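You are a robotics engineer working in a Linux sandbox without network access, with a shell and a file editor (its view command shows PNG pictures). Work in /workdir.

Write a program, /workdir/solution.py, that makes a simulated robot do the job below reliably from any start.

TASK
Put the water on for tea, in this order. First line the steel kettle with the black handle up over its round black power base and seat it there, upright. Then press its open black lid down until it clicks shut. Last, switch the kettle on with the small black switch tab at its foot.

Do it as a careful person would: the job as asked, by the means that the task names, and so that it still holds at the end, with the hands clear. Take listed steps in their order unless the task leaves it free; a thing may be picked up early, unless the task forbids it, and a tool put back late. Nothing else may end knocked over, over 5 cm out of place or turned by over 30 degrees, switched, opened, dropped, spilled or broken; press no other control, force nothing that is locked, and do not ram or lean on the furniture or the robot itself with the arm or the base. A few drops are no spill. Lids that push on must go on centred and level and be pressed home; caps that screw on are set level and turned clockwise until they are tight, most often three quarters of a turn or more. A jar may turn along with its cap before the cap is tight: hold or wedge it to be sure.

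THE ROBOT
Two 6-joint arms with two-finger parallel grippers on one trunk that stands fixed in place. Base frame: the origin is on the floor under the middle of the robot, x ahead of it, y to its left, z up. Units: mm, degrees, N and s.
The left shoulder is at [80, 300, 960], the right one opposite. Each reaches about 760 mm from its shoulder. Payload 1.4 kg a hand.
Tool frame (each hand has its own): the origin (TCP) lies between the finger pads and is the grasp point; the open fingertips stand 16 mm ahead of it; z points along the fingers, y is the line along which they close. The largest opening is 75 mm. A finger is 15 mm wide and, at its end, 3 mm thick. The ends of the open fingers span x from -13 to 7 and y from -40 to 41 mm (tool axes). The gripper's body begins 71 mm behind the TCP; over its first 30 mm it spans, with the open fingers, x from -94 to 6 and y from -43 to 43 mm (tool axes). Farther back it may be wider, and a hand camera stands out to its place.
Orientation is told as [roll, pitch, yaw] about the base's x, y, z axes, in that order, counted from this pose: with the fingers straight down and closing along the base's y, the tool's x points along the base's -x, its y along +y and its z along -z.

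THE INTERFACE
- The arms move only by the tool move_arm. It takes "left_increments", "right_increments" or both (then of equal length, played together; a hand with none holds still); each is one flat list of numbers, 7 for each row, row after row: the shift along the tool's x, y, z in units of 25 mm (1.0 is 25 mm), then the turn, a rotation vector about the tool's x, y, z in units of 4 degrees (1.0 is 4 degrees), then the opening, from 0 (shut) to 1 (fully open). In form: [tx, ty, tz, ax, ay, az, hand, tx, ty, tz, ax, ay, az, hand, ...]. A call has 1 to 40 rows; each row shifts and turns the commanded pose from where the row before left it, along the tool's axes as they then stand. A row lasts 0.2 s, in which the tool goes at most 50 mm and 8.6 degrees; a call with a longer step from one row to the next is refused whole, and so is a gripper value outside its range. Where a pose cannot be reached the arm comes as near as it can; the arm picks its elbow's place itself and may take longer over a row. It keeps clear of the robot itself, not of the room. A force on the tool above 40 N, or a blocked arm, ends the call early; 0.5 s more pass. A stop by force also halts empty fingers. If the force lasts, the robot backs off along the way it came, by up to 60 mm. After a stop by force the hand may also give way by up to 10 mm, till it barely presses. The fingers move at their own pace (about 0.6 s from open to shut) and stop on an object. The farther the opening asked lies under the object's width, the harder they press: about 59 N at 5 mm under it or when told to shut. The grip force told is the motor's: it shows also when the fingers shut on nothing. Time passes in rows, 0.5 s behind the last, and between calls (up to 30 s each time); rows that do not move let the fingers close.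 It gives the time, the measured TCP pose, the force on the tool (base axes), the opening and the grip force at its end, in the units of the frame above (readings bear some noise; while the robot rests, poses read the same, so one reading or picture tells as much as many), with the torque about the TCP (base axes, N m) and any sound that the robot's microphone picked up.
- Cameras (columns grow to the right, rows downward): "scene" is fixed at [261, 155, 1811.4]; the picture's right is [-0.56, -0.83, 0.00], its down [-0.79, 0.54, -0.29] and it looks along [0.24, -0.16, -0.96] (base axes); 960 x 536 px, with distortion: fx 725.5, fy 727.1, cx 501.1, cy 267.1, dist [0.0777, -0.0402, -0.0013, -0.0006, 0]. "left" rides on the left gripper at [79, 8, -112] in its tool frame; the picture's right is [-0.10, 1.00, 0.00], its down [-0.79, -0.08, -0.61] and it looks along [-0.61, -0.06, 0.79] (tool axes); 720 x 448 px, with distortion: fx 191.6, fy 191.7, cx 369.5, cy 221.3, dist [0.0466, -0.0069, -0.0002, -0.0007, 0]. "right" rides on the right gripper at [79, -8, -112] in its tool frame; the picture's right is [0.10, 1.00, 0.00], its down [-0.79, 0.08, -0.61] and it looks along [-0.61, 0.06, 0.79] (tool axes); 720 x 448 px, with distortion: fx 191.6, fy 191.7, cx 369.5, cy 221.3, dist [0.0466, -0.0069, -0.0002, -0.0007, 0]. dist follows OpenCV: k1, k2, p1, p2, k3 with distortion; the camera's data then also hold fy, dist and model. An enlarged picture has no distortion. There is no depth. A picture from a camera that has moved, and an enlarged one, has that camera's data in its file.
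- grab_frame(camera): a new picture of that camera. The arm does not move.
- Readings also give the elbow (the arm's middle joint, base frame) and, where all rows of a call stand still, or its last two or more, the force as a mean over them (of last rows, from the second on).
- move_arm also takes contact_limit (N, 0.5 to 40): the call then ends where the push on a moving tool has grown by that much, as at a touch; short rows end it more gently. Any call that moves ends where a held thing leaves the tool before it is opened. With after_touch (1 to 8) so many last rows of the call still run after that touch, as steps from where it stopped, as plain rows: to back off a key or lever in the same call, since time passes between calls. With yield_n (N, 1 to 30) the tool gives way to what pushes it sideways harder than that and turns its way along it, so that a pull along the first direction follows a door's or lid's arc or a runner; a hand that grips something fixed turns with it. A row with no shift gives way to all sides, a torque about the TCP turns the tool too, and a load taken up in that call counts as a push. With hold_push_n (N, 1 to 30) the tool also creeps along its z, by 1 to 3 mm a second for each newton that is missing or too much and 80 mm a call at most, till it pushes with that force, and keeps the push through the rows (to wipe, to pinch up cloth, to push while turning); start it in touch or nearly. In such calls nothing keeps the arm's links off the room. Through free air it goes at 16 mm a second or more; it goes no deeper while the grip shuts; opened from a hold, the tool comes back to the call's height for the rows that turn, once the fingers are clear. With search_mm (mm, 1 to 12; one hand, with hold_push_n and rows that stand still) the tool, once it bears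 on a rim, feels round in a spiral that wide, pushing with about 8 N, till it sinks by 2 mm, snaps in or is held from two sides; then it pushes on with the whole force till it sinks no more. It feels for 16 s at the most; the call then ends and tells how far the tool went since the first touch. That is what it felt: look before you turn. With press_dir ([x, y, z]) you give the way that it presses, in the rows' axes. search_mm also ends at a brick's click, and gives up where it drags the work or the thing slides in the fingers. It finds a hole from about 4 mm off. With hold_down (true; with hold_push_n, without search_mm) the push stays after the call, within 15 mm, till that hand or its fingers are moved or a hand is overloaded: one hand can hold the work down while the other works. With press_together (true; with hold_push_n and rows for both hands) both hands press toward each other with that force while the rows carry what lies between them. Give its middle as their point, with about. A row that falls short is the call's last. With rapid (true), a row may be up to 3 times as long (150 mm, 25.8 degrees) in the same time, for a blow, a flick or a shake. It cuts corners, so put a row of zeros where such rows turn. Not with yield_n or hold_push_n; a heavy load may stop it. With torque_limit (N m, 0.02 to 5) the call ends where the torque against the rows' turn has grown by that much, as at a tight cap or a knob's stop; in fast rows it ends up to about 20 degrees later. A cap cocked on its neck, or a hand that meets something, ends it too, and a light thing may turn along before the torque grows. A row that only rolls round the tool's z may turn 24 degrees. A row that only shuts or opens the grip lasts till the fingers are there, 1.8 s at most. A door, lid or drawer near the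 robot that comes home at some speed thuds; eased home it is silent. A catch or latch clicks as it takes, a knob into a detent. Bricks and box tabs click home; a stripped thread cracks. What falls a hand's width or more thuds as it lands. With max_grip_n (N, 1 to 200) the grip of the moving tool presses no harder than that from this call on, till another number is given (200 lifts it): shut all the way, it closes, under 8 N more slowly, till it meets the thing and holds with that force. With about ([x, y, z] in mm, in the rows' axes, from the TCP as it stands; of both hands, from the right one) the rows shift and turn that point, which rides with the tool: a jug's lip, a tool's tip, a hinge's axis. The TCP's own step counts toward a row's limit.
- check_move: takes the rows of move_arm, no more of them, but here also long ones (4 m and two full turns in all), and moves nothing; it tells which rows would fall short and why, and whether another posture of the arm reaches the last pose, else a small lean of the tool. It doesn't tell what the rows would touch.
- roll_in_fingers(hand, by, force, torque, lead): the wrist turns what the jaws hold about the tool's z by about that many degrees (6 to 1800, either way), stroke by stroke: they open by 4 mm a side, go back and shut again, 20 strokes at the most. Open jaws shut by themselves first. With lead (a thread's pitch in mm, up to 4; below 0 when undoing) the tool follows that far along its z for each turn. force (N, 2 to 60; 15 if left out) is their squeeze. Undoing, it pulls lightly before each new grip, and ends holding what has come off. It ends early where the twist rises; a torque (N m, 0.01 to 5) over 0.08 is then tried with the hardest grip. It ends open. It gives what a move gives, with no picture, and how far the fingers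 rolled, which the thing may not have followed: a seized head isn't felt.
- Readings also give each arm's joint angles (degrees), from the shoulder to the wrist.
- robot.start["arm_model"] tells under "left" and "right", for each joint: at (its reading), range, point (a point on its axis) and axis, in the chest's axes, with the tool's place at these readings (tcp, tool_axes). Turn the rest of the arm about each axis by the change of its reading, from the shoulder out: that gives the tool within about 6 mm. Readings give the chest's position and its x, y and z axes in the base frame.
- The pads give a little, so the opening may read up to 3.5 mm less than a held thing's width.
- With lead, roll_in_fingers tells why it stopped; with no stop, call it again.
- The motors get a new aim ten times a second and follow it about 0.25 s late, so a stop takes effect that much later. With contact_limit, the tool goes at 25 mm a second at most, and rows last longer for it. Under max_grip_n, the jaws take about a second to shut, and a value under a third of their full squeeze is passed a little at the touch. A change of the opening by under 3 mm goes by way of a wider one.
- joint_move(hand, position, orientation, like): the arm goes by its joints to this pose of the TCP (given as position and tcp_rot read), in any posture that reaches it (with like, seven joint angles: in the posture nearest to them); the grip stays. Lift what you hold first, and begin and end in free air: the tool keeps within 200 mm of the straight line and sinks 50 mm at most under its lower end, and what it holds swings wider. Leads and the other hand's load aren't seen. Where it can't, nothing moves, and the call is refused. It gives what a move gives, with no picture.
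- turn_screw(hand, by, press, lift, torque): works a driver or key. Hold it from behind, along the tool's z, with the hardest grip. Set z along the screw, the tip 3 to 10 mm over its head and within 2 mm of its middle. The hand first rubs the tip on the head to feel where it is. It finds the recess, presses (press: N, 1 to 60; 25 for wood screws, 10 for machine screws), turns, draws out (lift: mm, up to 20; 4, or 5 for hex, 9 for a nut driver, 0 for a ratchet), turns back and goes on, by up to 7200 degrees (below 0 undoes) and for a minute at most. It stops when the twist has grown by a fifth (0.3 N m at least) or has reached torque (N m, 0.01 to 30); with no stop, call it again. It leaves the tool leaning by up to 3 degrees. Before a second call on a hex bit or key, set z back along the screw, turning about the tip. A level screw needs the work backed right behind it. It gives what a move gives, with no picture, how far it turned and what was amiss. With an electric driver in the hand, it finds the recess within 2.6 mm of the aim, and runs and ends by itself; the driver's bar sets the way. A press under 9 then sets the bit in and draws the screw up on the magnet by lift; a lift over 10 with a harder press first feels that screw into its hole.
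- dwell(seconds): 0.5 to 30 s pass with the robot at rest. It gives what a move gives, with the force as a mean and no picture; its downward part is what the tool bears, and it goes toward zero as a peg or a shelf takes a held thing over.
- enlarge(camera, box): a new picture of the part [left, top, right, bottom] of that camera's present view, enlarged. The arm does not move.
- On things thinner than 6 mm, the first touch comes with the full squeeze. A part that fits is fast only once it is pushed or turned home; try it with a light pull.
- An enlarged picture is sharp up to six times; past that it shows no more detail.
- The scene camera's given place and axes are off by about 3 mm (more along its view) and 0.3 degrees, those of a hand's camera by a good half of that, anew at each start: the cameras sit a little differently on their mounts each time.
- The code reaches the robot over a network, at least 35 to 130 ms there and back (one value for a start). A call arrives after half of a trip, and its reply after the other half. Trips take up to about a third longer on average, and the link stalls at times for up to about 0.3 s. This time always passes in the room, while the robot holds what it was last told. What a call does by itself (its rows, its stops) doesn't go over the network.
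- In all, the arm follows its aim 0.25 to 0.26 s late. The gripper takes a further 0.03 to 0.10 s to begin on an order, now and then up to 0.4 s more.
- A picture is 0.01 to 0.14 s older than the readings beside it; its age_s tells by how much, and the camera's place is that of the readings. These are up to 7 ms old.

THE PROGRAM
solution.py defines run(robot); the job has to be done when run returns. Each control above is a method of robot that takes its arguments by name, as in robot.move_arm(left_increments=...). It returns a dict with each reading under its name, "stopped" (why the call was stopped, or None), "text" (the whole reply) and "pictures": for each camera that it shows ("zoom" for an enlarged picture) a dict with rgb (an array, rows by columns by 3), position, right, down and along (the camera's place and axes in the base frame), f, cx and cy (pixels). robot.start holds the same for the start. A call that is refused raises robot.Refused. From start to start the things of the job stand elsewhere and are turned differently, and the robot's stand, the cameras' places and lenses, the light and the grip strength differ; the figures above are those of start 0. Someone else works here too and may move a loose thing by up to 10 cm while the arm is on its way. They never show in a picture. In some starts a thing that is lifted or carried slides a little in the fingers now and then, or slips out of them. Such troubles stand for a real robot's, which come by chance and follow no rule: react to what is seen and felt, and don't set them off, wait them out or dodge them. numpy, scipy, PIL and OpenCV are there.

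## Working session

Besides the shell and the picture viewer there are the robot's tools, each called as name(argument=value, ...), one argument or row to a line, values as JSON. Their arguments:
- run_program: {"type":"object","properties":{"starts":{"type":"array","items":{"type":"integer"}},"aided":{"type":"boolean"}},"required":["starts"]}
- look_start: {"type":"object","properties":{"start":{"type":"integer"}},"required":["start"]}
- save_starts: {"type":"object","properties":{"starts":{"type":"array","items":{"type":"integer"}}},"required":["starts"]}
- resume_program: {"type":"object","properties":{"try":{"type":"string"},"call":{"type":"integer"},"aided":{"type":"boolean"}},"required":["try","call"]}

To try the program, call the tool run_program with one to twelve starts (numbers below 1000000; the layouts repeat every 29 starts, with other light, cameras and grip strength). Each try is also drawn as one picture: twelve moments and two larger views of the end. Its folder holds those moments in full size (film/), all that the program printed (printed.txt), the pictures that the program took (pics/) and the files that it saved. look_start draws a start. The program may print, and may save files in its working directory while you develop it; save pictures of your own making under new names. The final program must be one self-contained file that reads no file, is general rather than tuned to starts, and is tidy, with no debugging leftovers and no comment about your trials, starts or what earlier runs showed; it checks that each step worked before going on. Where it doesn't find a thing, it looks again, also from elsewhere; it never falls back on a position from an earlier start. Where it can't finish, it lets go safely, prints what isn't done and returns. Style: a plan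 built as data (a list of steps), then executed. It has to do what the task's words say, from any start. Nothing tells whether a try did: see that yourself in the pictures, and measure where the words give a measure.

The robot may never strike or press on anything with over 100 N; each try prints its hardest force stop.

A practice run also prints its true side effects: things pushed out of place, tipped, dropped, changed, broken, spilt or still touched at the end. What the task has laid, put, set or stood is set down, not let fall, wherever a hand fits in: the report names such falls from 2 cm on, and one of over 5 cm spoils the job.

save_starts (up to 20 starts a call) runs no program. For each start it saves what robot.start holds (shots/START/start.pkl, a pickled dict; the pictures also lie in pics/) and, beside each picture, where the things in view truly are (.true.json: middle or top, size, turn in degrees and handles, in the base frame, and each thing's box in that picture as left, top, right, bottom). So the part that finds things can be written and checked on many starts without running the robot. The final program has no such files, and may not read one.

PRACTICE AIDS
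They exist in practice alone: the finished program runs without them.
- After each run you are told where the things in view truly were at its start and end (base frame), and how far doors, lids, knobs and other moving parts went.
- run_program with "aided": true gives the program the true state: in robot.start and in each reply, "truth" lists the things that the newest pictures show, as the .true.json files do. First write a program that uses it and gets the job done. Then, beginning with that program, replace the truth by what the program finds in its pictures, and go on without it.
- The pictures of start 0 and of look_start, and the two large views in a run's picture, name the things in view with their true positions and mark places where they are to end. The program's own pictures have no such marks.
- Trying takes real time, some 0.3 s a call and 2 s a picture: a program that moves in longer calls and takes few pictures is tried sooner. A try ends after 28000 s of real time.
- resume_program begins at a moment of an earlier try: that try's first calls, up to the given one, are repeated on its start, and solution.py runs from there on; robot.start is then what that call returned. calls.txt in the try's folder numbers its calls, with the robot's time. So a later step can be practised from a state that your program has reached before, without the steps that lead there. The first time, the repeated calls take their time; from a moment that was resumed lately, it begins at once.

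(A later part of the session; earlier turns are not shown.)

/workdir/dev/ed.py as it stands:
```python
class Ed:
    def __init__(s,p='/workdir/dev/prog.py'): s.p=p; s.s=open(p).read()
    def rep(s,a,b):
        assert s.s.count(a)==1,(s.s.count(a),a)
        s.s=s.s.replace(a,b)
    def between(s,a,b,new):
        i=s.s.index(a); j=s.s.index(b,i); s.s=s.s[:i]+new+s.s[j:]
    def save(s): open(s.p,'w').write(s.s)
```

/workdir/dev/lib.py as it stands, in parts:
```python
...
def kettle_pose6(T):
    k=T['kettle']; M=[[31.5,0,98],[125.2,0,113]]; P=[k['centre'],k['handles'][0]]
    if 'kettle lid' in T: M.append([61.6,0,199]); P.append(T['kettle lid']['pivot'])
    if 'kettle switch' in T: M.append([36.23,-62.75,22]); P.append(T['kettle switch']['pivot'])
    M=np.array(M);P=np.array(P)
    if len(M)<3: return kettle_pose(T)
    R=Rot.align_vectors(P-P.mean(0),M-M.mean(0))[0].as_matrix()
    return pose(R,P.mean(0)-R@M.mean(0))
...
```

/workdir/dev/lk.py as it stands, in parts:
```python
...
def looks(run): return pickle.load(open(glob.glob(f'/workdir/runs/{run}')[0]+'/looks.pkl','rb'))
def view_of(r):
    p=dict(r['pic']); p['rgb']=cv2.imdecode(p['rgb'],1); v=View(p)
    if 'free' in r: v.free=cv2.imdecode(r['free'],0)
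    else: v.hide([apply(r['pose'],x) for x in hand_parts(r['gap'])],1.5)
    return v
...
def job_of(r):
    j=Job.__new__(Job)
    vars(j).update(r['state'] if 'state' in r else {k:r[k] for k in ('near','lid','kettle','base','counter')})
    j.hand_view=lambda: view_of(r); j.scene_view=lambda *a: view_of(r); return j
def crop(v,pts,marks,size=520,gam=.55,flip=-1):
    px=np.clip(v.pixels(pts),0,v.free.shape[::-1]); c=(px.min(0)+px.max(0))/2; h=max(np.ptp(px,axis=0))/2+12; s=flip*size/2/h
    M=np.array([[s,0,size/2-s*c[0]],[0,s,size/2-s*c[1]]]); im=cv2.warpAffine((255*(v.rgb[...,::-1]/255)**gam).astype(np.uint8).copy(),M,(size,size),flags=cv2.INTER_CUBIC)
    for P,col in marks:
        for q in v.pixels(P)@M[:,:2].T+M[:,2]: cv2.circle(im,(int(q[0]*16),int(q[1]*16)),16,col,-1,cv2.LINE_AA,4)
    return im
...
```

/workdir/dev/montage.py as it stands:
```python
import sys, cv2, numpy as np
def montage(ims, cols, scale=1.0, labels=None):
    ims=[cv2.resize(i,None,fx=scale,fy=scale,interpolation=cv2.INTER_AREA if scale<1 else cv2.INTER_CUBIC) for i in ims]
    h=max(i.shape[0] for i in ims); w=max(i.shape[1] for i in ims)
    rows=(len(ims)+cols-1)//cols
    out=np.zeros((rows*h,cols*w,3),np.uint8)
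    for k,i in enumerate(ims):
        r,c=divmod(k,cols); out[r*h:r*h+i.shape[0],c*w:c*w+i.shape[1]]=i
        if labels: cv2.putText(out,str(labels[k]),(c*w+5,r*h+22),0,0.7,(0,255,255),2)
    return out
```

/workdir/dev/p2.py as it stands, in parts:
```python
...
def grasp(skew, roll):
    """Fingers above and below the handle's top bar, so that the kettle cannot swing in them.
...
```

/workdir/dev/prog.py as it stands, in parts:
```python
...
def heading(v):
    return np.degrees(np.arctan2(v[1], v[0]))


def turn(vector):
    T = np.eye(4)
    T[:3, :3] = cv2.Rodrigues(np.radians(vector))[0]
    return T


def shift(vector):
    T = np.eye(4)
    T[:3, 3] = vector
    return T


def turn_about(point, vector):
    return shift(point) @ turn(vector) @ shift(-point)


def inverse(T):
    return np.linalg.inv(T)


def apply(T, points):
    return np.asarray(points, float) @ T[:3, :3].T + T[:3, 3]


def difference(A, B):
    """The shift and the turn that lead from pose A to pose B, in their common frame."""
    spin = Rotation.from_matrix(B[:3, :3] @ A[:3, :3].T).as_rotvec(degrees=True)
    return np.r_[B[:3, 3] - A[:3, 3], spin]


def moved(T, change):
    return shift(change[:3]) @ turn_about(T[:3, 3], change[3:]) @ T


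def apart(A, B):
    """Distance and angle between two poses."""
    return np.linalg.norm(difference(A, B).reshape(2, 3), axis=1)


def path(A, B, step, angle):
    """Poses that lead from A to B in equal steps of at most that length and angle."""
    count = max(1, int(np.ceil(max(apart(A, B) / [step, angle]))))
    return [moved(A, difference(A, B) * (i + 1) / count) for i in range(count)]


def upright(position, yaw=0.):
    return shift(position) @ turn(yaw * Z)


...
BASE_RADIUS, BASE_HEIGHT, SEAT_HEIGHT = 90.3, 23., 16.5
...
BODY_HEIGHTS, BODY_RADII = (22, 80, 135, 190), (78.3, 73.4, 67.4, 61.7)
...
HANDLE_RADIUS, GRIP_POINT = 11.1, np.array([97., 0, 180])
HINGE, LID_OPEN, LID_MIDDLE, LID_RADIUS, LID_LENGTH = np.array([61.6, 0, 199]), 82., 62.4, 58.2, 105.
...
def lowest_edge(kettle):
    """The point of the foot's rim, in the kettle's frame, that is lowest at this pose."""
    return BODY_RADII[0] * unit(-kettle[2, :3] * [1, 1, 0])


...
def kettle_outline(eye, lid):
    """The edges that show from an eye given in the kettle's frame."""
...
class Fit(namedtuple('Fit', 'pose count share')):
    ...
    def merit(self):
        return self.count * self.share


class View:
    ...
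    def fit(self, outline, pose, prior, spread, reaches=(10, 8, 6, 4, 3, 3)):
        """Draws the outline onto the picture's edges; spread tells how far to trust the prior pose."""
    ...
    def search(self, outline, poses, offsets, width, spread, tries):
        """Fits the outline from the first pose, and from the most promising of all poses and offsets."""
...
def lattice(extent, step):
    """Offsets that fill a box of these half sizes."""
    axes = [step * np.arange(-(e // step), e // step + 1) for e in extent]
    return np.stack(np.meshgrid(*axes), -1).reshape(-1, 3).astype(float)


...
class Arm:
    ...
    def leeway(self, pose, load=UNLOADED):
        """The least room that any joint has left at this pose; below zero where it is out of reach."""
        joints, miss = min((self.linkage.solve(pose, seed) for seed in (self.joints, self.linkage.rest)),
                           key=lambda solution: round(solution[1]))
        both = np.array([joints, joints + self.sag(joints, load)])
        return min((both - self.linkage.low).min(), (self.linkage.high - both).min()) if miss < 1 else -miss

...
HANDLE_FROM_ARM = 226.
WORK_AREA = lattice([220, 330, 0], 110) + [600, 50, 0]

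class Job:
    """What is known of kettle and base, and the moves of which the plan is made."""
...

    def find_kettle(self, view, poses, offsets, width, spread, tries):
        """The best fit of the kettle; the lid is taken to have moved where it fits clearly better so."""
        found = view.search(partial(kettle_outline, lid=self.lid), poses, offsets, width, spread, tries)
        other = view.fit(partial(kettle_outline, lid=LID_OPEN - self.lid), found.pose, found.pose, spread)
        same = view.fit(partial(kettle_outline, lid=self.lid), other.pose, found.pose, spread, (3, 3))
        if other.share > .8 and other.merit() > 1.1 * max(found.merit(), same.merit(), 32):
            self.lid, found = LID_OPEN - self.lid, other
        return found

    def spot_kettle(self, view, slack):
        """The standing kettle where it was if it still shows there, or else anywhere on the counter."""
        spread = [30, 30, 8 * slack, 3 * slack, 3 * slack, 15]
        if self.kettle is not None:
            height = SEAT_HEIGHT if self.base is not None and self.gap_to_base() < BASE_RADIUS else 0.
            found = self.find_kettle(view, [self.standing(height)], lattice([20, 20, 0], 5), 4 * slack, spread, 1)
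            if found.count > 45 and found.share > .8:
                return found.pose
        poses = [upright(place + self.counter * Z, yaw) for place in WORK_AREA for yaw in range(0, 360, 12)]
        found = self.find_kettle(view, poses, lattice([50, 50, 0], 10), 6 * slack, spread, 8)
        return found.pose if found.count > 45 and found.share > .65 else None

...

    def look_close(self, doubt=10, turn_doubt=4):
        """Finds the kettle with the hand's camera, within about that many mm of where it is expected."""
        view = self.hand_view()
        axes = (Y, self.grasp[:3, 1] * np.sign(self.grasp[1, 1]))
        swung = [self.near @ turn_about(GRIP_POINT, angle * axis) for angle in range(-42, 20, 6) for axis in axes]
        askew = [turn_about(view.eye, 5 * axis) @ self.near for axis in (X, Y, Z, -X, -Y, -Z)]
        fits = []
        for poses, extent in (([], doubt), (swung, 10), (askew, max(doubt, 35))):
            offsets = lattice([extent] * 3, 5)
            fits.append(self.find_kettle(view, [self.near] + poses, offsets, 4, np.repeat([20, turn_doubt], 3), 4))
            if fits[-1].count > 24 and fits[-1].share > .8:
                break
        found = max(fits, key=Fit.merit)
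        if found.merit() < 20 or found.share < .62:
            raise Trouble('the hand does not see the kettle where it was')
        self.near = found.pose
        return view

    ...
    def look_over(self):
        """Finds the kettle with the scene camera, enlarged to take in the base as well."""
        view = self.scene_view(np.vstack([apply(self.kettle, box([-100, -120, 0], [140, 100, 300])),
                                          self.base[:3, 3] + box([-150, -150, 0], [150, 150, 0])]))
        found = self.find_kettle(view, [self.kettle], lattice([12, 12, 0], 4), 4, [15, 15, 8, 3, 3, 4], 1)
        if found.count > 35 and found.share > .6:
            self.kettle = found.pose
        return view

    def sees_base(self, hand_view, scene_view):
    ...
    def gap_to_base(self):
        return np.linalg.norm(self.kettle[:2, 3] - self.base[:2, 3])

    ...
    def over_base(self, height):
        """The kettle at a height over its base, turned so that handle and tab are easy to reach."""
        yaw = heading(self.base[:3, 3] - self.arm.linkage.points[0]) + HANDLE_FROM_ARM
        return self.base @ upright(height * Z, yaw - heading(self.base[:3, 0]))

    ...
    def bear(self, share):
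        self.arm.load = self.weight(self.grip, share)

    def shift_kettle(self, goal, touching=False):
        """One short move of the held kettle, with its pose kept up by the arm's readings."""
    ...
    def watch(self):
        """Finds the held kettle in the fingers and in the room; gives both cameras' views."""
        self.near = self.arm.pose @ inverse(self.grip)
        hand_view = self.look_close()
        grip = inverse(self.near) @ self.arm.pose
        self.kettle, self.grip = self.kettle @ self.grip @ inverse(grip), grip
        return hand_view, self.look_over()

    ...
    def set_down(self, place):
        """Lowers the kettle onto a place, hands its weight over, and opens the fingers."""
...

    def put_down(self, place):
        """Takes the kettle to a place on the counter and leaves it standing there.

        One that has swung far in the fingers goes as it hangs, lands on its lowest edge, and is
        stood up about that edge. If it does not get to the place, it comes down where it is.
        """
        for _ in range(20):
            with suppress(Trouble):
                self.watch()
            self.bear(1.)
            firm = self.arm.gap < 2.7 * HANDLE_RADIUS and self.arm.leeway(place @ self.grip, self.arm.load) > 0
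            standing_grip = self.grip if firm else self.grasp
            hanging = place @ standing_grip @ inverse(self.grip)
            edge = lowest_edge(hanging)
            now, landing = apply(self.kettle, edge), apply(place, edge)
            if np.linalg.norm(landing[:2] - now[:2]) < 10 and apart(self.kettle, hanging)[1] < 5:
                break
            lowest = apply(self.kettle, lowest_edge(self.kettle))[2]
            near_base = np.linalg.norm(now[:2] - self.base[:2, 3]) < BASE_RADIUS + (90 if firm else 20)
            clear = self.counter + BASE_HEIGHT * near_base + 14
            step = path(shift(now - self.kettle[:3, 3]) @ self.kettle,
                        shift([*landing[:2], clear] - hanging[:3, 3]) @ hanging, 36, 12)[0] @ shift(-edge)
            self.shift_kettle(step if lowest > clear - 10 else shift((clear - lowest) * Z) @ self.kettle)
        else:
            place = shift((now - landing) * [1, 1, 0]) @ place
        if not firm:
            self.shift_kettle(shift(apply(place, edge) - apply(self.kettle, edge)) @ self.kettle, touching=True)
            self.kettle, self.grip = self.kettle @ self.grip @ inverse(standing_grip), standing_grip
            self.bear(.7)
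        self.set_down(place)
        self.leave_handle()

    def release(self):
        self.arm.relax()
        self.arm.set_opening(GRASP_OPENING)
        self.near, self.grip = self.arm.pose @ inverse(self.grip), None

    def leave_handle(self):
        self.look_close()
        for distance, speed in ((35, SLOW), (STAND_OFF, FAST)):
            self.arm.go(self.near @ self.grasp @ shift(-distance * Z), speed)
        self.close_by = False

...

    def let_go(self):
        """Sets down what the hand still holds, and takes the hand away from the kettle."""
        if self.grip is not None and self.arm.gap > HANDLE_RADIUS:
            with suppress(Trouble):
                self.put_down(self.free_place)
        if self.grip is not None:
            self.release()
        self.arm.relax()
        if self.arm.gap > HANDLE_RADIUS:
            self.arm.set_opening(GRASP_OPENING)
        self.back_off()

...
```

View /workdir/runs/048_start68/film.png

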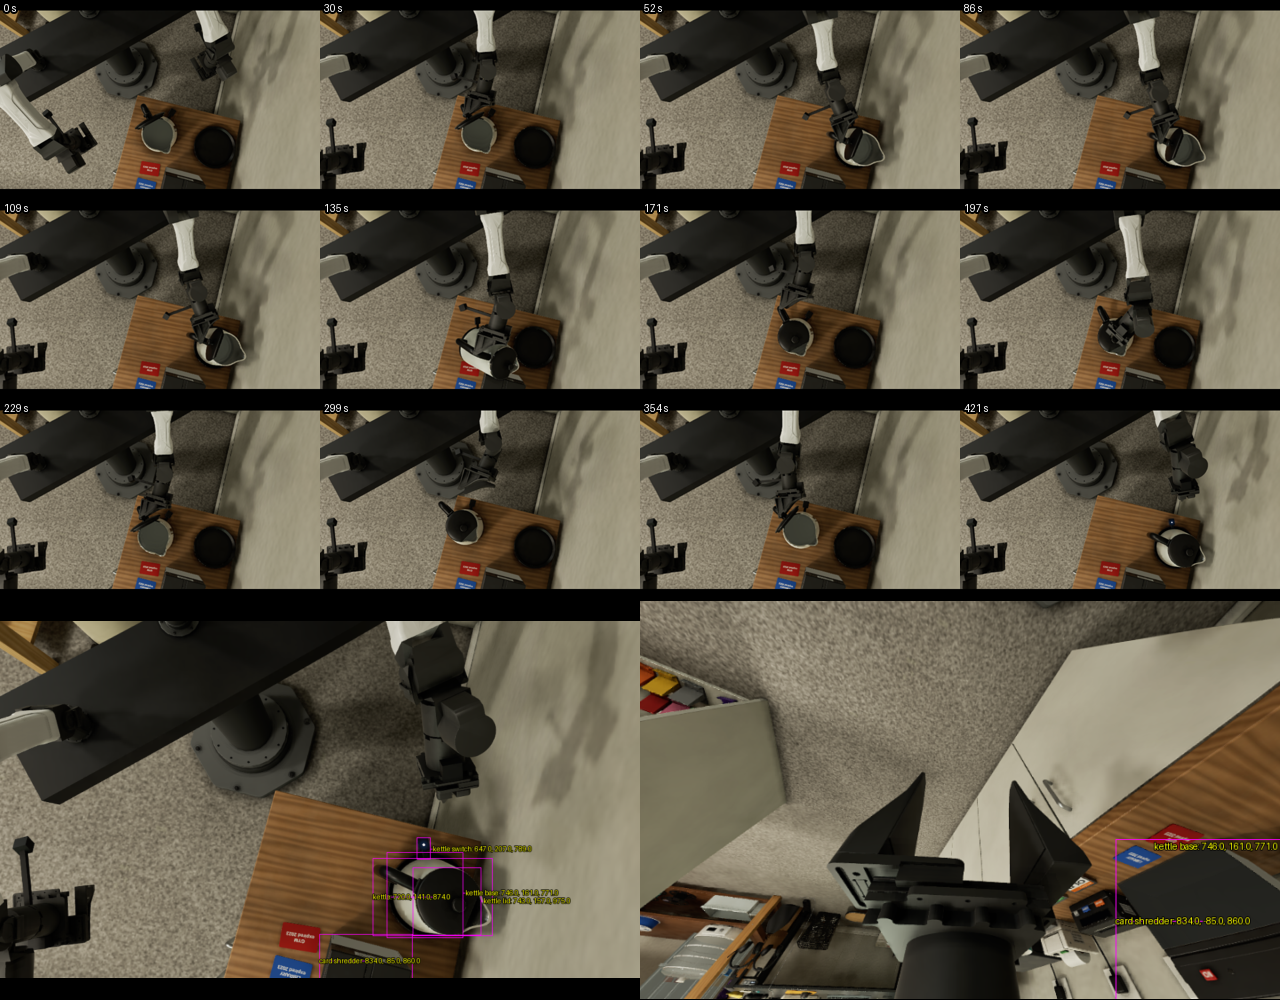

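```bash
cd /workdir; cat dev/lk.py; sed -n 1,80p dev/lib.py
```

```text
import sys,pickle,glob; sys.path.insert(0,'/workdir/dev')
from prog import *
from montage import montage
import lib
np.set_printoptions(precision=1,suppress=True,linewidth=200)
def looks(run): return pickle.load(open(glob.glob(f'/workdir/runs/{run}')[0]+'/looks.pkl','rb'))
def view_of(r):
    p=dict(r['pic']); p['rgb']=cv2.imdecode(p['rgb'],1); v=View(p)
    if 'free' in r: v.free=cv2.imdecode(r['free'],0)
    else: v.hide([apply(r['pose'],x) for x in hand_parts(r['gap'])],1.5)
    return v
def at(L,t,kind='hand_view'): return min([r for r in L if r.get('kind','hand_view')==kind],key=lambda r:abs(r['t']-t))
def job_of(r):
    j=Job.__new__(Job)
    vars(j).update(r['state'] if 'state' in r else {k:r[k] for k in ('near','lid','kettle','base','counter')})
    j.hand_view=lambda: view_of(r); j.scene_view=lambda *a: view_of(r); return j
def crop(v,pts,marks,size=520,gam=.55,flip=-1):
    px=np.clip(v.pixels(pts),0,v.free.shape[::-1]); c=(px.min(0)+px.max(0))/2; h=max(np.ptp(px,axis=0))/2+12; s=flip*size/2/h
    M=np.array([[s,0,size/2-s*c[0]],[0,s,size/2-s*c[1]]]); im=cv2.warpAffine((255*(v.rgb[...,::-1]/255)**gam).astype(np.uint8).copy(),M,(size,size),flags=cv2.INTER_CUBIC)
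    for P,col in marks:
        for q in v.pixels(P)@M[:,:2].T+M[:,2]: cv2.circle(im,(int(q[0]*16),int(q[1]*16)),16,col,-1,cv2.LINE_AA,4)
    return im
def show(ims,cols,lab): cv2.imwrite('/workdir/view/mp.png',montage(ims,cols,1.,lab))
import numpy as np, cv2, pickle, json
from scipy.spatial.transform import Rotation as Rot
from scipy.optimize import least_squares
np.set_printoptions(precision=1, suppress=True, linewidth=160)
DOWN=np.diag([-1.,1,-1]); Z=np.array([0,0,1.])
def rot(v): return Rot.from_rotvec(np.asarray(v,float),degrees=True).as_matrix()
def rotvec(R): return Rot.from_matrix(R).as_rotvec(degrees=True)
def pose(R,p):
    T=np.eye(4);T[:3,:3]=R;T[:3,3]=p;return T
def inv(T): return pose(T[:3,:3].T,-T[:3,:3].T@T[:3,3])
def app(T,p): return np.asarray(p,float)@T[:3,:3].T+T[:3,3]
def read_pose(r,h): return pose(Rot.from_euler('xyz',r[h+'_tcp_rot'],degrees=True).as_matrix()@DOWN,r[h+'_position'])
def aim(heading,dip,roll=0):
    "fingers point along heading, dip degrees under the horizontal"
    return rot([0,0,heading])@rot([0,dip-90,0])@DOWN@rot([0,0,roll])
class Kin:
    def __init__(s,start,h):
        m=start['arm_model'][h]; k=[0,1,3,4,5,6]; s.k=k
        s.at=np.array(m['at'])[k]; s.range=np.array(m['range'])[k]
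        c=np.array(start['chest position'])
        s.pt=np.array(m['point'])[k]+c; s.ax=np.array(m['axis'])[k]; s.ax/=np.linalg.norm(s.ax,axis=1)[:,None]
        u,_,v=np.linalg.svd(np.array(m['tool_axes']).T)
        s.T0=pose(u@v,np.array(m['tcp'])+c)
    def fk(s,q,full=False):
        T=np.eye(4);P=[];A=[]
        for a,p,d in zip(s.ax,s.pt,q-s.at):
            P.append(app(T,p));A.append(T[:3,:3]@a)
            R=cv2.Rodrigues(a*np.radians(d))[0]; T=T@pose(R,p-R@p)
        T=T@s.T0
        return (T,np.array(P),np.array(A)) if full else T
    def ik(s,T,q=None):
        q=s.at.copy() if q is None else q.copy()
        for it in range(80):
            F,P,A=s.fk(q,True)
            e=np.r_[T[:3,3]-F[:3,3],200*cv2.Rodrigues(T[:3,:3]@F[:3,:3].T)[0].ravel()]
            if np.linalg.norm(e)<0.1: break
            J=np.vstack([np.cross(A,F[:3,3]-P).T,200*A.T])
            dq=np.degrees(np.linalg.solve(J.T@J+100*np.eye(6),J.T@e))
            dq*=min(1,20/np.abs(dq).max())
            q=np.clip(q+dq,s.range[:,0],s.range[:,1])
        return q,np.linalg.norm(e)
    def margin(s,q): return np.minimum(q-s.range[:,0],s.range[:,1]-q)
def truth(things):
    T={}
    for t in things: T[t['name']+('_top' if 'top' in t else '')]=t
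    return T
def shot_truth(i):
    L=[]
    for c in ['left','right','scene']: L+=json.load(open(f'/workdir/shots/{i}/pics/000_{c}.true.json'))['things']
    return truth(L)
def kettle_pose(T):
    k=T['kettle']; R=rot([0,0,k['yaw']]); return pose(R,np.array(k['centre'])-R@[31.5,0,98])
def project(pic,P):
    P=np.asarray(P,float); d=P-np.asarray(pic['position'])
    x,y,z=d@np.asarray(pic['right']),d@np.asarray(pic['down']),d@np.asarray(pic['along'])
    x=x/z;y=y/z
    if 'dist' in pic:
        k1,k2,p1,p2,k3=pic['dist']; r=x*x+y*y; g=1+r*(k1+r*(k2+r*k3))
        x,y=x*g+2*p1*x*y+p2*(r+2*x*x),y*g+p1*(r+2*y*y)+2*p2*x*y
    return np.stack([pic['cx']+pic['f']*x,pic['cy']+pic.get('fy',pic['f'])*y],-1)
def load_pic(path):
    p=json.load(open(path.replace('.png','.json'))); p['rgb']=cv2.imread(path)[:,:,::-1].copy(); return p
class Arm:
    def __init__(s,robot,h):
        s.robot=robot;s.h=h;s.r=robot.start;s.open=1.0
    @property
    def T(s): return read_pose(s.r,s.h)
    def rows(s,A,B,step=30,turn=6,n=None):
        d=B[:3,3]-A[:3,3]; w=rotvec(A[:3,:3].T@B[:3,:3])
        n=n or max(1,int(np.ceil(max(np.linalg.norm(d)/step,np.linalg.norm(w)/turn))))
        out=[]
        for i in range(n):
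            R=A[:3,:3]@rot(w*i/n)
            out.append(np.r_[R.T@d/n/25,w/n/4,s.open])
        return out
    def send(s,rows,**kw):
        for i in range(0,len(rows),40):
            s.r=s.robot.move_arm(**{s.h+'_increments':[float(x) for x in np.ravel(rows[i:i+40])]},**kw)
            if s.r['stopped']: print('STOP',s.r['stopped']); break
        return s.r
```

```bash
cd /workdir; python3 - <<'E'
import sys; sys.path.insert(0,'dev')
from ed import Ed
e=Ed()
e.between("    def find_kettle(self","    def spot_kettle(","""    def find_kettle(self, view, poses, offsets, width, spread, tries):
        \"\"\"The best fit of the kettle; the lid is taken to have moved where it fits clearly better so.\"\"\"
        same, moved_lid = (partial(kettle_outline, lid=lid) for lid in (self.lid, LID_OPEN - self.lid))
        found = view.search(same, poses, offsets, width, spread, tries)
        if found.share > .8:
            other = view.fit(moved_lid, found.pose, found.pose, spread)
        else:
            other = view.search(moved_lid, [found.pose] + poses, offsets, width, spread, tries)
        rival = view.fit(same, other.pose, other.pose, spread, (3, 3))
        if other.share > .8 and other.merit() > 1.1 * max(found.merit(), rival.merit(), 32):
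            self.lid, found = LID_OPEN - self.lid, other
        return found

""")
e.rep("""    def look_close(self, doubt=10, turn_doubt=4):""","""    def swings(self, kettle):
        \"\"\"Where the kettle gets to if it swings about its handle, or twists between the fingers.\"\"\"
        axes = (Y, self.grasp[:3, 1] * np.sign(self.grasp[1, 1]))
        return [kettle @ turn_about(GRIP_POINT, angle * axis) for angle in range(-42, 20, 6) for axis in axes]

    def look_close(self, doubt=10, turn_doubt=4):""")
e.rep("""        axes = (Y, self.grasp[:3, 1] * np.sign(self.grasp[1, 1]))
        swung = [self.near @ turn_about(GRIP_POINT, angle * axis) for angle in range(-42, 20, 6) for axis in axes]
        askew""","""        askew""")
e.rep("(([], doubt), (swung, 10), (askew","(([], doubt), (self.swings(self.near), 10), (askew")
e.rep("""        if found.count > 35 and found.share > .6:
            self.kettle = found.pose
        return view
""","""        if found.share <= .7 and self.grip is not None:
            swung = self.find_kettle(view, self.swings(self.kettle), lattice([18, 18, 0], 6), 5, [20, 20, 12, 8, 8, 8], 6)
            if swung.count > 50 and swung.share > .8:
                found, self.grip = swung, inverse(swung.pose) @ self.kettle @ self.grip
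        if found.count > 35 and found.share > .6:
            self.kettle = found.pose
        return view
""")
e.between("    def put_down(self","    def release(","""    def put_down(self, place):
        \"\"\"Takes the kettle to a place on the counter and leaves it standing there.

        One that has swung far in the fingers goes as it hangs, lands on its lowest edge, and is
        stood up about that edge. If it does not get to the place, it comes down where it is.
        \"\"\"
        firm = True
        for _ in range(20):
            try:
                self.watch()
            except Trouble:
                self.look_over()
            self.bear(1.)
            firm = firm and apart(self.grip, self.grasp)[1] < 13 and self.arm.leeway(place @ self.grip, self.arm.load) > 0
            standing_grip = self.grip if firm else self.grasp
            hanging = place @ standing_grip @ inverse(self.grip)
            edge = lowest_edge(hanging)
            now, landing = apply(self.kettle, edge), apply(place, edge)
            if np.linalg.norm(landing[:2] - now[:2]) < 10 and apart(self.kettle, hanging)[1] < 5:
                break
            lowest = apply(self.kettle, lowest_edge(self.kettle))[2]
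            near_base = np.linalg.norm(now[:2] - self.base[:2, 3]) < BASE_RADIUS + (90 if firm else 20)
            clear = self.counter + BASE_HEIGHT * near_base + 14
            step = path(shift(now - self.kettle[:3, 3]) @ self.kettle,
                        shift([*landing[:2], clear] - hanging[:3, 3]) @ hanging, 36, 12)[0] @ shift(-edge)
            self.shift_kettle(step if lowest > clear - 10 else shift((clear - lowest) * Z) @ self.kettle)
        else:
            place = shift((now - landing) * [1, 1, 0]) @ place
        if not firm:
            self.shift_kettle(shift(apply(place, edge) - apply(self.kettle, edge)) @ self.kettle, touching=True)
            self.kettle, self.grip = self.kettle @ self.grip @ inverse(standing_grip), standing_grip
            self.bear(.7)
        self.set_down(place)
        self.leave_handle()

""")
e.rep("""    def let_go(self):""","""    def refuge(self):
        \"\"\"The nearest place that is clear of the base, on the way that the kettle came.\"\"\"
        way = difference(self.free_place, self.over_base(0.))
        left = max(self.gap_to_base(), BASE_RADIUS + BODY_RADII[0] + 30) / np.linalg.norm(way[:2])
        return moved(self.free_place, way * max(1 - left, 0))

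    def let_go(self):""")
e.rep("self.put_down(self.free_place)","self.put_down(self.refuge())")
e.save()
E
cat > dev/t30.py <<'E'
import sys,time; sys.path.insert(0,'/workdir/dev')
from lk import *
class A: pass
def truthK(r): return lib.kettle_pose6(r['T'])
L=looks('048_start68')
_fk=Job.find_kettle
F=[]
def f(j,*a):
    r=_fk(j,*a); F.append(f'K{r.count}/{r.share:.2f}/{j.lid:.0f}'); return r
Job.find_kettle=f
for r in L:
    if not (113<=r['t']<=155 or 239<=r['t']<=283): continue
    j=job_of(r); F.clear(); t=time.process_time()
    if r['kind']=='hand_view' and r['by']=='look_close':
        try: j.look_close(); g=inverse(j.near)@r['pose']; s=f"slid {difference(j.grasp,g)}"
        except Trouble: s='lost'
    elif r['by']=='look_over':
        j.look_over(); s=f"err {difference(truthK(r),j.kettle)}"
    else: continue
    print(r['t'],r['by'],*F,s,'%.1fs'%(time.process_time()-t))
E
python3 dev/t30.py
```

```text
116.0 look_close K54/0.98/0 slid [ 13.8   1.3 -13.6  -5.8  38.2  -2.2] 0.2s
116.0 look_over K105/0.98/0 err [-1.1 -0.2 -5.7  0.3 -0.5  0.3] 0.3s
117.7 look_close K55/1.00/0 slid [ 13.6   1.1 -12.9  -5.6  38.3  -2.3] 0.2s
117.7 look_over K101/0.96/0 err [-1.4  0.5 -5.6  0.6 -0.3  0.4] 0.2s
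119.4 look_close K51/0.91/0 slid [ 13.9   1.  -13.2  -5.7  38.2  -2.2] 0.2s
119.4 look_over K103/0.99/0 err [-0.6  0.6 -5.5  0.6 -0.5  0.4] 0.2s
121.1 look_close K37/0.67/0 K35/0.61/0 K43/0.50/0 slid [ 14.4  -0.5 -17.8  -7.9  38.1  -4.3] 3.6s
121.1 look_over K24/0.30/0 K112/0.97/0 err [-1.8  0.4 -6.8  0.6 -0.1  0.2] 0.8s
124.5 look_close K20/0.39/0 K35/0.60/0 K26/0.55/0 lost 3.6s
124.5 look_over K110/0.97/0 err [-2.1 -0.4 -6.   0.2 -0.1 -0.2] 0.2s
127.8 look_close K37/0.67/0 K40/0.68/0 K39/0.67/0 slid [ 14.9  -9.2  -8.8  -2.8  33.7 -21.8] 3.7s
127.8 look_over K102/0.93/0 err [-1.8 -0.2 -4.9  0.4 -0.2  0.3] 0.2s
131.0 look_close K52/0.84/82 slid [ 20.4 -12.3 -13.7  -4.   41.4 -24.4] 0.3s
131.0 look_over K83/0.93/0 err [ -3.6  -2.1 -14.3  -0.6   1.9   0.7] 0.2s
133.4 look_close K52/0.84/0 slid [ 21.6 -12.3 -14.2  -3.9  41.8 -24.4] 0.2s
133.4 look_over K94/0.92/0 err [-1.3 -0.5 -5.7  0.3 -0.5 -0.2] 0.2s
134.9 look_close K48/0.76/0 K61/0.84/0 slid [ 21.5 -17.6  -9.6 -10.4  36.  -37.5] 0.7s
134.9 look_over K101/0.93/0 err [-1.1 -0.3 -4.9  0.5 -0.5  0.2] 0.2s
137.0 look_close K67/0.84/0 slid [ 19.6 -15.9  -9.9 -11.4  35.1 -37.4] 0.2s
137.0 look_over K99/0.92/0 err [-1.7 -0.1 -3.8  0.5 -0.4  0.1] 0.2s
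138.7 look_close K69/0.87/0 slid [ 19.9 -15.6  -9.9 -11.5  35.1 -37.6] 0.2s
138.7 look_over K100/0.87/0 err [-1.4 -0.1 -4.1  0.7 -0.5  0.4] 0.2s
140.2 look_close K66/0.87/0 slid [ 21.  -13.8 -11.5  -8.8  37.7 -32.8] 0.2s
140.2 look_over K77/0.74/0 err [-1.9 -0.6 -1.6 -0.1 -0.4 -0.1] 0.3s
141.8 look_close K63/0.85/0 slid [ 20.4 -12.7 -11.3  -8.   38.2 -31.1] 0.2s
141.8 look_over K71/0.82/0 err [-2.   0.4  1.7  0.4 -0.4  0.3] 0.2s
143.3 look_close K69/0.91/0 slid [ 22.4 -14.3 -13.3  -6.9  40.5 -29.9] 0.2s
143.3 look_over K81/0.78/0 err [-1.4 -0.9 -1.6 -0.1 -0.5 -0.2] 0.3s
145.0 look_close K64/0.88/0 slid [ 22.2 -14.3 -13.7  -6.9  40.5 -29.8] 0.2s
145.0 look_over K89/0.82/0 err [-2.1  0.2 -2.3  0.6 -0.4  0.4] 0.2s
146.7 look_close K64/0.81/0 slid [ 20.4 -17.6  -9.6 -10.5  36.4 -37.2] 0.2s
146.7 look_over K101/0.92/0 err [-1.4 -0.5 -3.7  0.5 -0.5  0.2] 0.2s
150.0 look_close K67/0.84/0 slid [ 20.1 -15.8 -10.5 -10.9  36.2 -37.2] 0.2s
150.0 look_over K96/0.90/0 err [-1.5  0.5 -3.3  0.7 -0.4  0.7] 0.2s
151.6 look_close K66/0.87/0 slid [ 20.6 -16.1 -10.1 -11.1  36.3 -37.1] 0.2s
151.6 look_over K96/0.85/0 err [-1.6 -0.1 -4.   0.7 -0.3  0.4] 0.2s
153.2 look_close K59/0.86/0 slid [ 22.2 -15.3 -11.2  -9.9  38.2 -35.1] 0.2s
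153.2 look_over K92/0.87/0 err [-0.9 -0.2 -2.5  0.2 -0.7  0.5] 0.2s
239.7 look_close K42/0.45/82 K86/0.85/82 slid [ 4.9  0.1 -5.   2.8 20.6  3.1] 0.7s
239.7 look_over K20/0.30/82 K60/0.61/82 err [ 41.6  22.6   7.6   9.4 -16.6 -11.7] 1.1s
239.7 look_close K20/0.36/82 K23/0.40/82 K46/0.48/82 lost 3.6s
243.8 look_close K22/0.30/82 K25/0.42/82 K48/0.50/82 lost 3.3s
246.6 look_close K20/0.26/82 K20/0.54/82 K31/0.36/82 lost 3.5s
249.9 look_close K16/0.18/82 K24/0.52/82 K21/0.36/82 lost 3.5s
252.9 look_close K14/0.16/82 K15/0.33/82 K31/0.46/82 lost 3.9s
255.9 look_close K16/0.16/82 K17/0.41/82 K33/0.49/82 lost 3.3s
258.9 look_close K18/0.18/82 K19/0.40/82 K27/0.41/82 lost 3.5s
261.9 look_close K23/0.28/82 K17/0.40/82 K27/0.44/82 lost 3.6s
281.6 look_close K17/0.17/82 K28/0.42/82 K26/0.29/82 lost 3.5s
```

```bash
cd /workdir; cat > dev/t31.py <<'E'
import sys,time; sys.path.insert(0,'/workdir/dev')
from lk import *
L=looks('048_start68')
R=[r for r in L if 239<=r['t']<=244]
ims=[]
for r in R:
    v=view_of(r); j=job_of(r); K=lib.kettle_pose6(r['T'])
    if r['kind']=='scene_view':
        P=apply(K,kettle_outline(apply(inverse(K),v.eye),0)[:,:3]); Q=apply(j.kettle,kettle_outline(apply(inverse(j.kettle),v.eye),82)[:,:3])
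        print('true vs est',difference(np.eye(4),inverse(j.kettle)@K), apply(inverse(j.kettle)@K,GRIP_POINT)-GRIP_POINT)
        for lid in (0,82):
            f=v.fit(partial(kettle_outline,lid=lid),K,K,[20,20,12,8,8,8]); print(lid,f.count,f.share,difference(K,f.pose))
        im=crop(v,np.vstack([P,Q]),[(P,(0,255,0)),(Q,(0,0,255))],640,flip=1)
    else:
        im=(255*(v.rgb[...,::-1]/255)**.55).astype(np.uint8); im=cv2.resize(im,(640,398)); im=np.vstack([im,np.zeros((242,640,3),np.uint8)])
    ims.append(im); print(r['t'],r['kind'],r['pic'].get('age_s'))
cv2.imwrite('view/mp.png',np.vstack([np.hstack(ims[:2]),np.hstack(ims[2:4])]))
E
python3 dev/t31.py
```

```text
239.7 hand_view 0.113
true vs est [ 42.5  13.5 -17.7   8.1 -18.7   9.2] [-19.3  -3.    3. ]
0 95 0.8878504672897196 [-1.1 -0.  -4.4  0.5 -0.7  0.3]
82 90 0.9183673469387755 [-2.4 -0.4 -9.  -0.   0.2  0.5]
239.7 scene_view 0.116
239.7 hand_view 0.136
243.8 hand_view 0.126
```

View /workdir/view/mp.png

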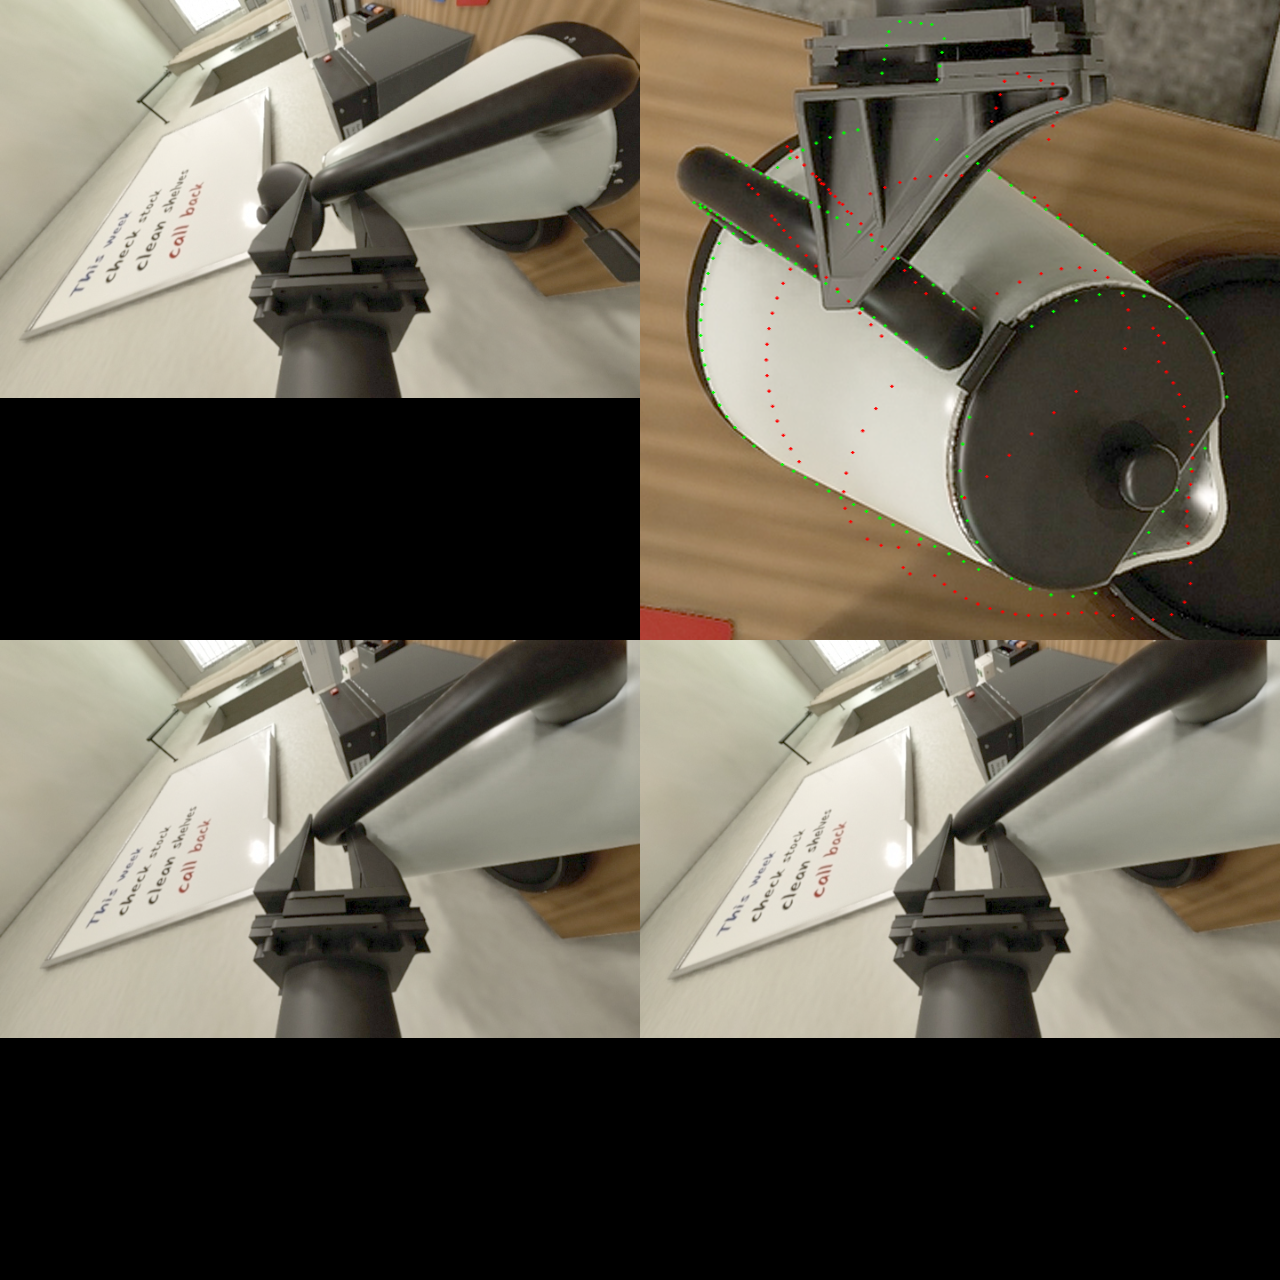

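```bash
cd /workdir; python3 - <<'E'
import sys; sys.path.insert(0,'dev')
from ed import Ed
e=Ed()
e.between("    def swings(self","    def look_close(","")
e.rep("""        askew = [turn_about(view.eye""","""        axes = (Y, self.grasp[:3, 1] * np.sign(self.grasp[1, 1]))
        swung = [self.near @ turn_about(GRIP_POINT, angle * axis) for angle in range(-42, 20, 6) for axis in axes]
        askew = [turn_about(view.eye""")
e.rep("(self.swings(self.near), 10)","(swung, 10)")
e.rep("""            swung = self.find_kettle(view, self.swings(self.kettle), lattice([18, 18, 0], 6), 5, [20, 20, 12, 8, 8, 8], 6)
""","""            poses = [self.kettle @ turn_about(GRIP_POINT, swing) for swing in SWINGS]
            swung = self.find_kettle(view, poses, lattice([24, 24, 0], 8), 6, [20, 20, 12, 8, 8, 8], 8)
""")
e.rep("""WORK_AREA = lattice""","""SWINGS = lattice([10, 30, 20], 10) - 10 * Y
WORK_AREA = lattice""")
e.between("    def put_down(self","    def release(","""    def follow(self):
        \"\"\"Keeps track of the held kettle, from above alone if the hand's camera has lost it.\"\"\"
        try:
            self.watch()
        except Trouble:
            self.look_over()
        self.bear(1.)

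    def put_down(self, place):
        \"\"\"Takes the kettle to a place on the counter and leaves it standing there.

        One that has swung far in the fingers goes as it hangs, lands on its lowest edge, and is
        stood up about that edge. If it does not get to the place, it comes down where it is.
        \"\"\"
        firm = True
        for _ in range(20):
            self.follow()
            firm &= apart(self.grip, self.grasp)[1] < 13 and self.arm.leeway(place @ self.grip, self.arm.load) > 0
            hanging = place if firm else place @ self.grasp @ inverse(self.grip)
            edge = lowest_edge(hanging)
            now, landing = apply(self.kettle, edge), apply(place, edge)
            distance = np.linalg.norm(landing[:2] - now[:2])
            if (distance < 10 and apart(self.kettle, place)[1] < 5) if firm else distance < 20:
                break
            lowest = apply(self.kettle, lowest_edge(self.kettle))[2]
            near_base = np.linalg.norm(now[:2] - self.base[:2, 3]) < BASE_RADIUS + (90 if firm else 0)
            clear = self.counter + BASE_HEIGHT * near_base + 14
            step = path(shift(now - self.kettle[:3, 3]) @ self.kettle,
                        shift([*landing[:2], clear] - hanging[:3, 3]) @ hanging, 36, 12)[0] @ shift(-edge)
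            self.shift_kettle(step if lowest > clear - 10 else shift((clear - lowest) * Z) @ self.kettle)
        place = shift((now - landing) * [1, 1, 0]) @ place
        if not firm:
            lowest = apply(self.kettle, lowest_edge(self.kettle))[2]
            self.shift_kettle(shift((self.counter - lowest) * Z) @ self.kettle, touching=True)
            self.kettle, self.grip = self.kettle @ self.grip @ inverse(self.grasp), self.grasp
            self.bear(.7)
        self.set_down(place)
        self.leave_handle()

""")
e.between("    def refuge(self","    def let_go(","""    def refuge(self):
        \"\"\"Where the kettle would stand if lowered as it hangs, but kept off the base and near the way it came.\"\"\"
        self.follow()
        edge = lowest_edge(self.kettle)
        yaw = heading((self.kettle @ self.grip @ inverse(self.grasp))[:3, 0])
        below = apply(self.kettle, edge) - apply(turn(yaw * Z), edge)
        way = upright(self.free_place[:3, 3], heading(self.base[:3, 3] - self.free_place[:3, 3]))
        room = apart(self.free_place, self.base)[0] - BASE_RADIUS - BODY_RADII[0] - 30
        spot = np.clip(apply(inverse(way), below), [0, -35, 0], [max(room, 0), 35, 0])
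        return upright(apply(way, spot), yaw)

""")
e.save()
E
python3 dev/t30.py | grep "look_over\|^239"; cat dev/prog.py dev/debug.py dev/exp4.py > solution.py
```

```text
116.0 look_over K105/0.98/0 err [-1.1 -0.2 -5.7  0.3 -0.5  0.3] 0.2s
117.7 look_over K101/0.96/0 err [-1.4  0.5 -5.6  0.6 -0.3  0.4] 0.2s
119.4 look_over K103/0.99/0 err [-0.6  0.6 -5.5  0.6 -0.5  0.4] 0.2s
121.1 look_over K24/0.30/0 K112/0.97/0 err [-1.8  0.4 -6.7  0.6 -0.1  0.2] 1.4s
124.5 look_over K110/0.97/0 err [-2.1 -0.4 -6.   0.2 -0.1 -0.2] 0.2s
127.8 look_over K102/0.93/0 err [-1.8 -0.2 -4.9  0.4 -0.2  0.3] 0.2s
131.0 look_over K83/0.93/0 err [ -3.6  -2.1 -14.3  -0.6   1.9   0.7] 0.2s
133.4 look_over K94/0.92/0 err [-1.3 -0.5 -5.7  0.3 -0.5 -0.2] 0.2s
134.9 look_over K101/0.93/0 err [-1.1 -0.3 -4.9  0.5 -0.5  0.2] 0.2s
137.0 look_over K99/0.92/0 err [-1.7 -0.1 -3.8  0.5 -0.4  0.1] 0.2s
138.7 look_over K100/0.87/0 err [-1.4 -0.1 -4.1  0.7 -0.5  0.4] 0.2s
140.2 look_over K77/0.74/0 err [-1.9 -0.6 -1.6 -0.1 -0.4 -0.1] 0.3s
141.8 look_over K71/0.82/0 err [-2.   0.4  1.7  0.4 -0.4  0.3] 0.2s
143.3 look_over K81/0.78/0 err [-1.4 -0.9 -1.6 -0.1 -0.5 -0.2] 0.3s
145.0 look_over K89/0.82/0 err [-2.1  0.2 -2.3  0.6 -0.4  0.4] 0.2s
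146.7 look_over K101/0.92/0 err [-1.4 -0.5 -3.7  0.5 -0.5  0.2] 0.2s
150.0 look_over K96/0.90/0 err [-1.5  0.5 -3.3  0.7 -0.4  0.7] 0.2s
151.6 look_over K96/0.85/0 err [-1.6 -0.1 -4.   0.7 -0.3  0.4] 0.2s
153.2 look_over K92/0.87/0 err [-0.9 -0.2 -2.5  0.2 -0.7  0.5] 0.2s
239.7 look_close K42/0.45/82 K86/0.85/82 slid [ 4.9  0.1 -5.   2.8 20.6  3.1] 0.7s
239.7 look_over K20/0.30/82 K90/0.92/82 err [-2.3 -0.4 -8.9 -0.   0.2  0.5] 1.5s
239.7 look_close K20/0.36/82 K23/0.40/82 K46/0.48/82 lost 3.7s
```

resume_program(
  try="046_start68",
  call=139,
  aided=true,
)

```text
start 68: the program ran to its end; ended at 285 s after 186 calls; force stops 0; side effects: none; picture: runs/049_start68/film.png
truly, at the start (base frame, mm): kettle middle [541.0, -17.0, 858.0], turned 178.0 degrees; kettle base top [747.0, 161.0, 777.0], turned 68.0 degrees; kettle lid middle [519.0, -16.0, 1016.0], turned to 81.8 degrees (shut 0.0, open 82.0); kettle switch middle [520.0, 81.0, 782.0], turned to 0.0 degrees (shut 0.0, open 14.0); gym card middle [682.0, -132.0, 761.0], turned -130.0 degrees; library card middle [735.0, -185.0, 761.0], turned -135.0 degrees; kettle base middle [747.0, 161.0, 771.0], turned 158.0 degrees
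truly, at the end (base frame, mm): kettle middle [720.0, 144.0, 874.0], turned -145.0 degrees; kettle lid middle [744.0, 159.0, 975.0], turned to -0.0 degrees (shut 0.0, open 82.0); kettle switch middle [647.0, 209.0, 789.0], turned to 14.0 degrees (shut 0.0, open 14.0); kettle base middle [746.0, 161.0, 771.0], turned 158.0 degrees; card shredder middle [834.0, -85.0, 860.0], turned -45.0 degrees
truly, parts that move: kettle lid turns from 0 (shut) to 82 (open) degrees: 81.8 at the start, -0 to 82 on the way, -0 at the end; kettle switch turns from 0 (shut) to 14 (open) degrees: 0 at the start, 0 to 14 on the way, 14 at the end; card shredder power button slides from 0 (shut) to 2 (open) mm: -0 at the start, -0 to -0 on the way, -0 at the end; drive dock erase button slides from 0 (shut) to 2 (open) mm: -0 at the start, -0 to -0 on the way, -0 at the end
While trying to seat the kettle on its base: the kettle has slid in the fingers.
The kettle is on its base, shut and switched on.
```

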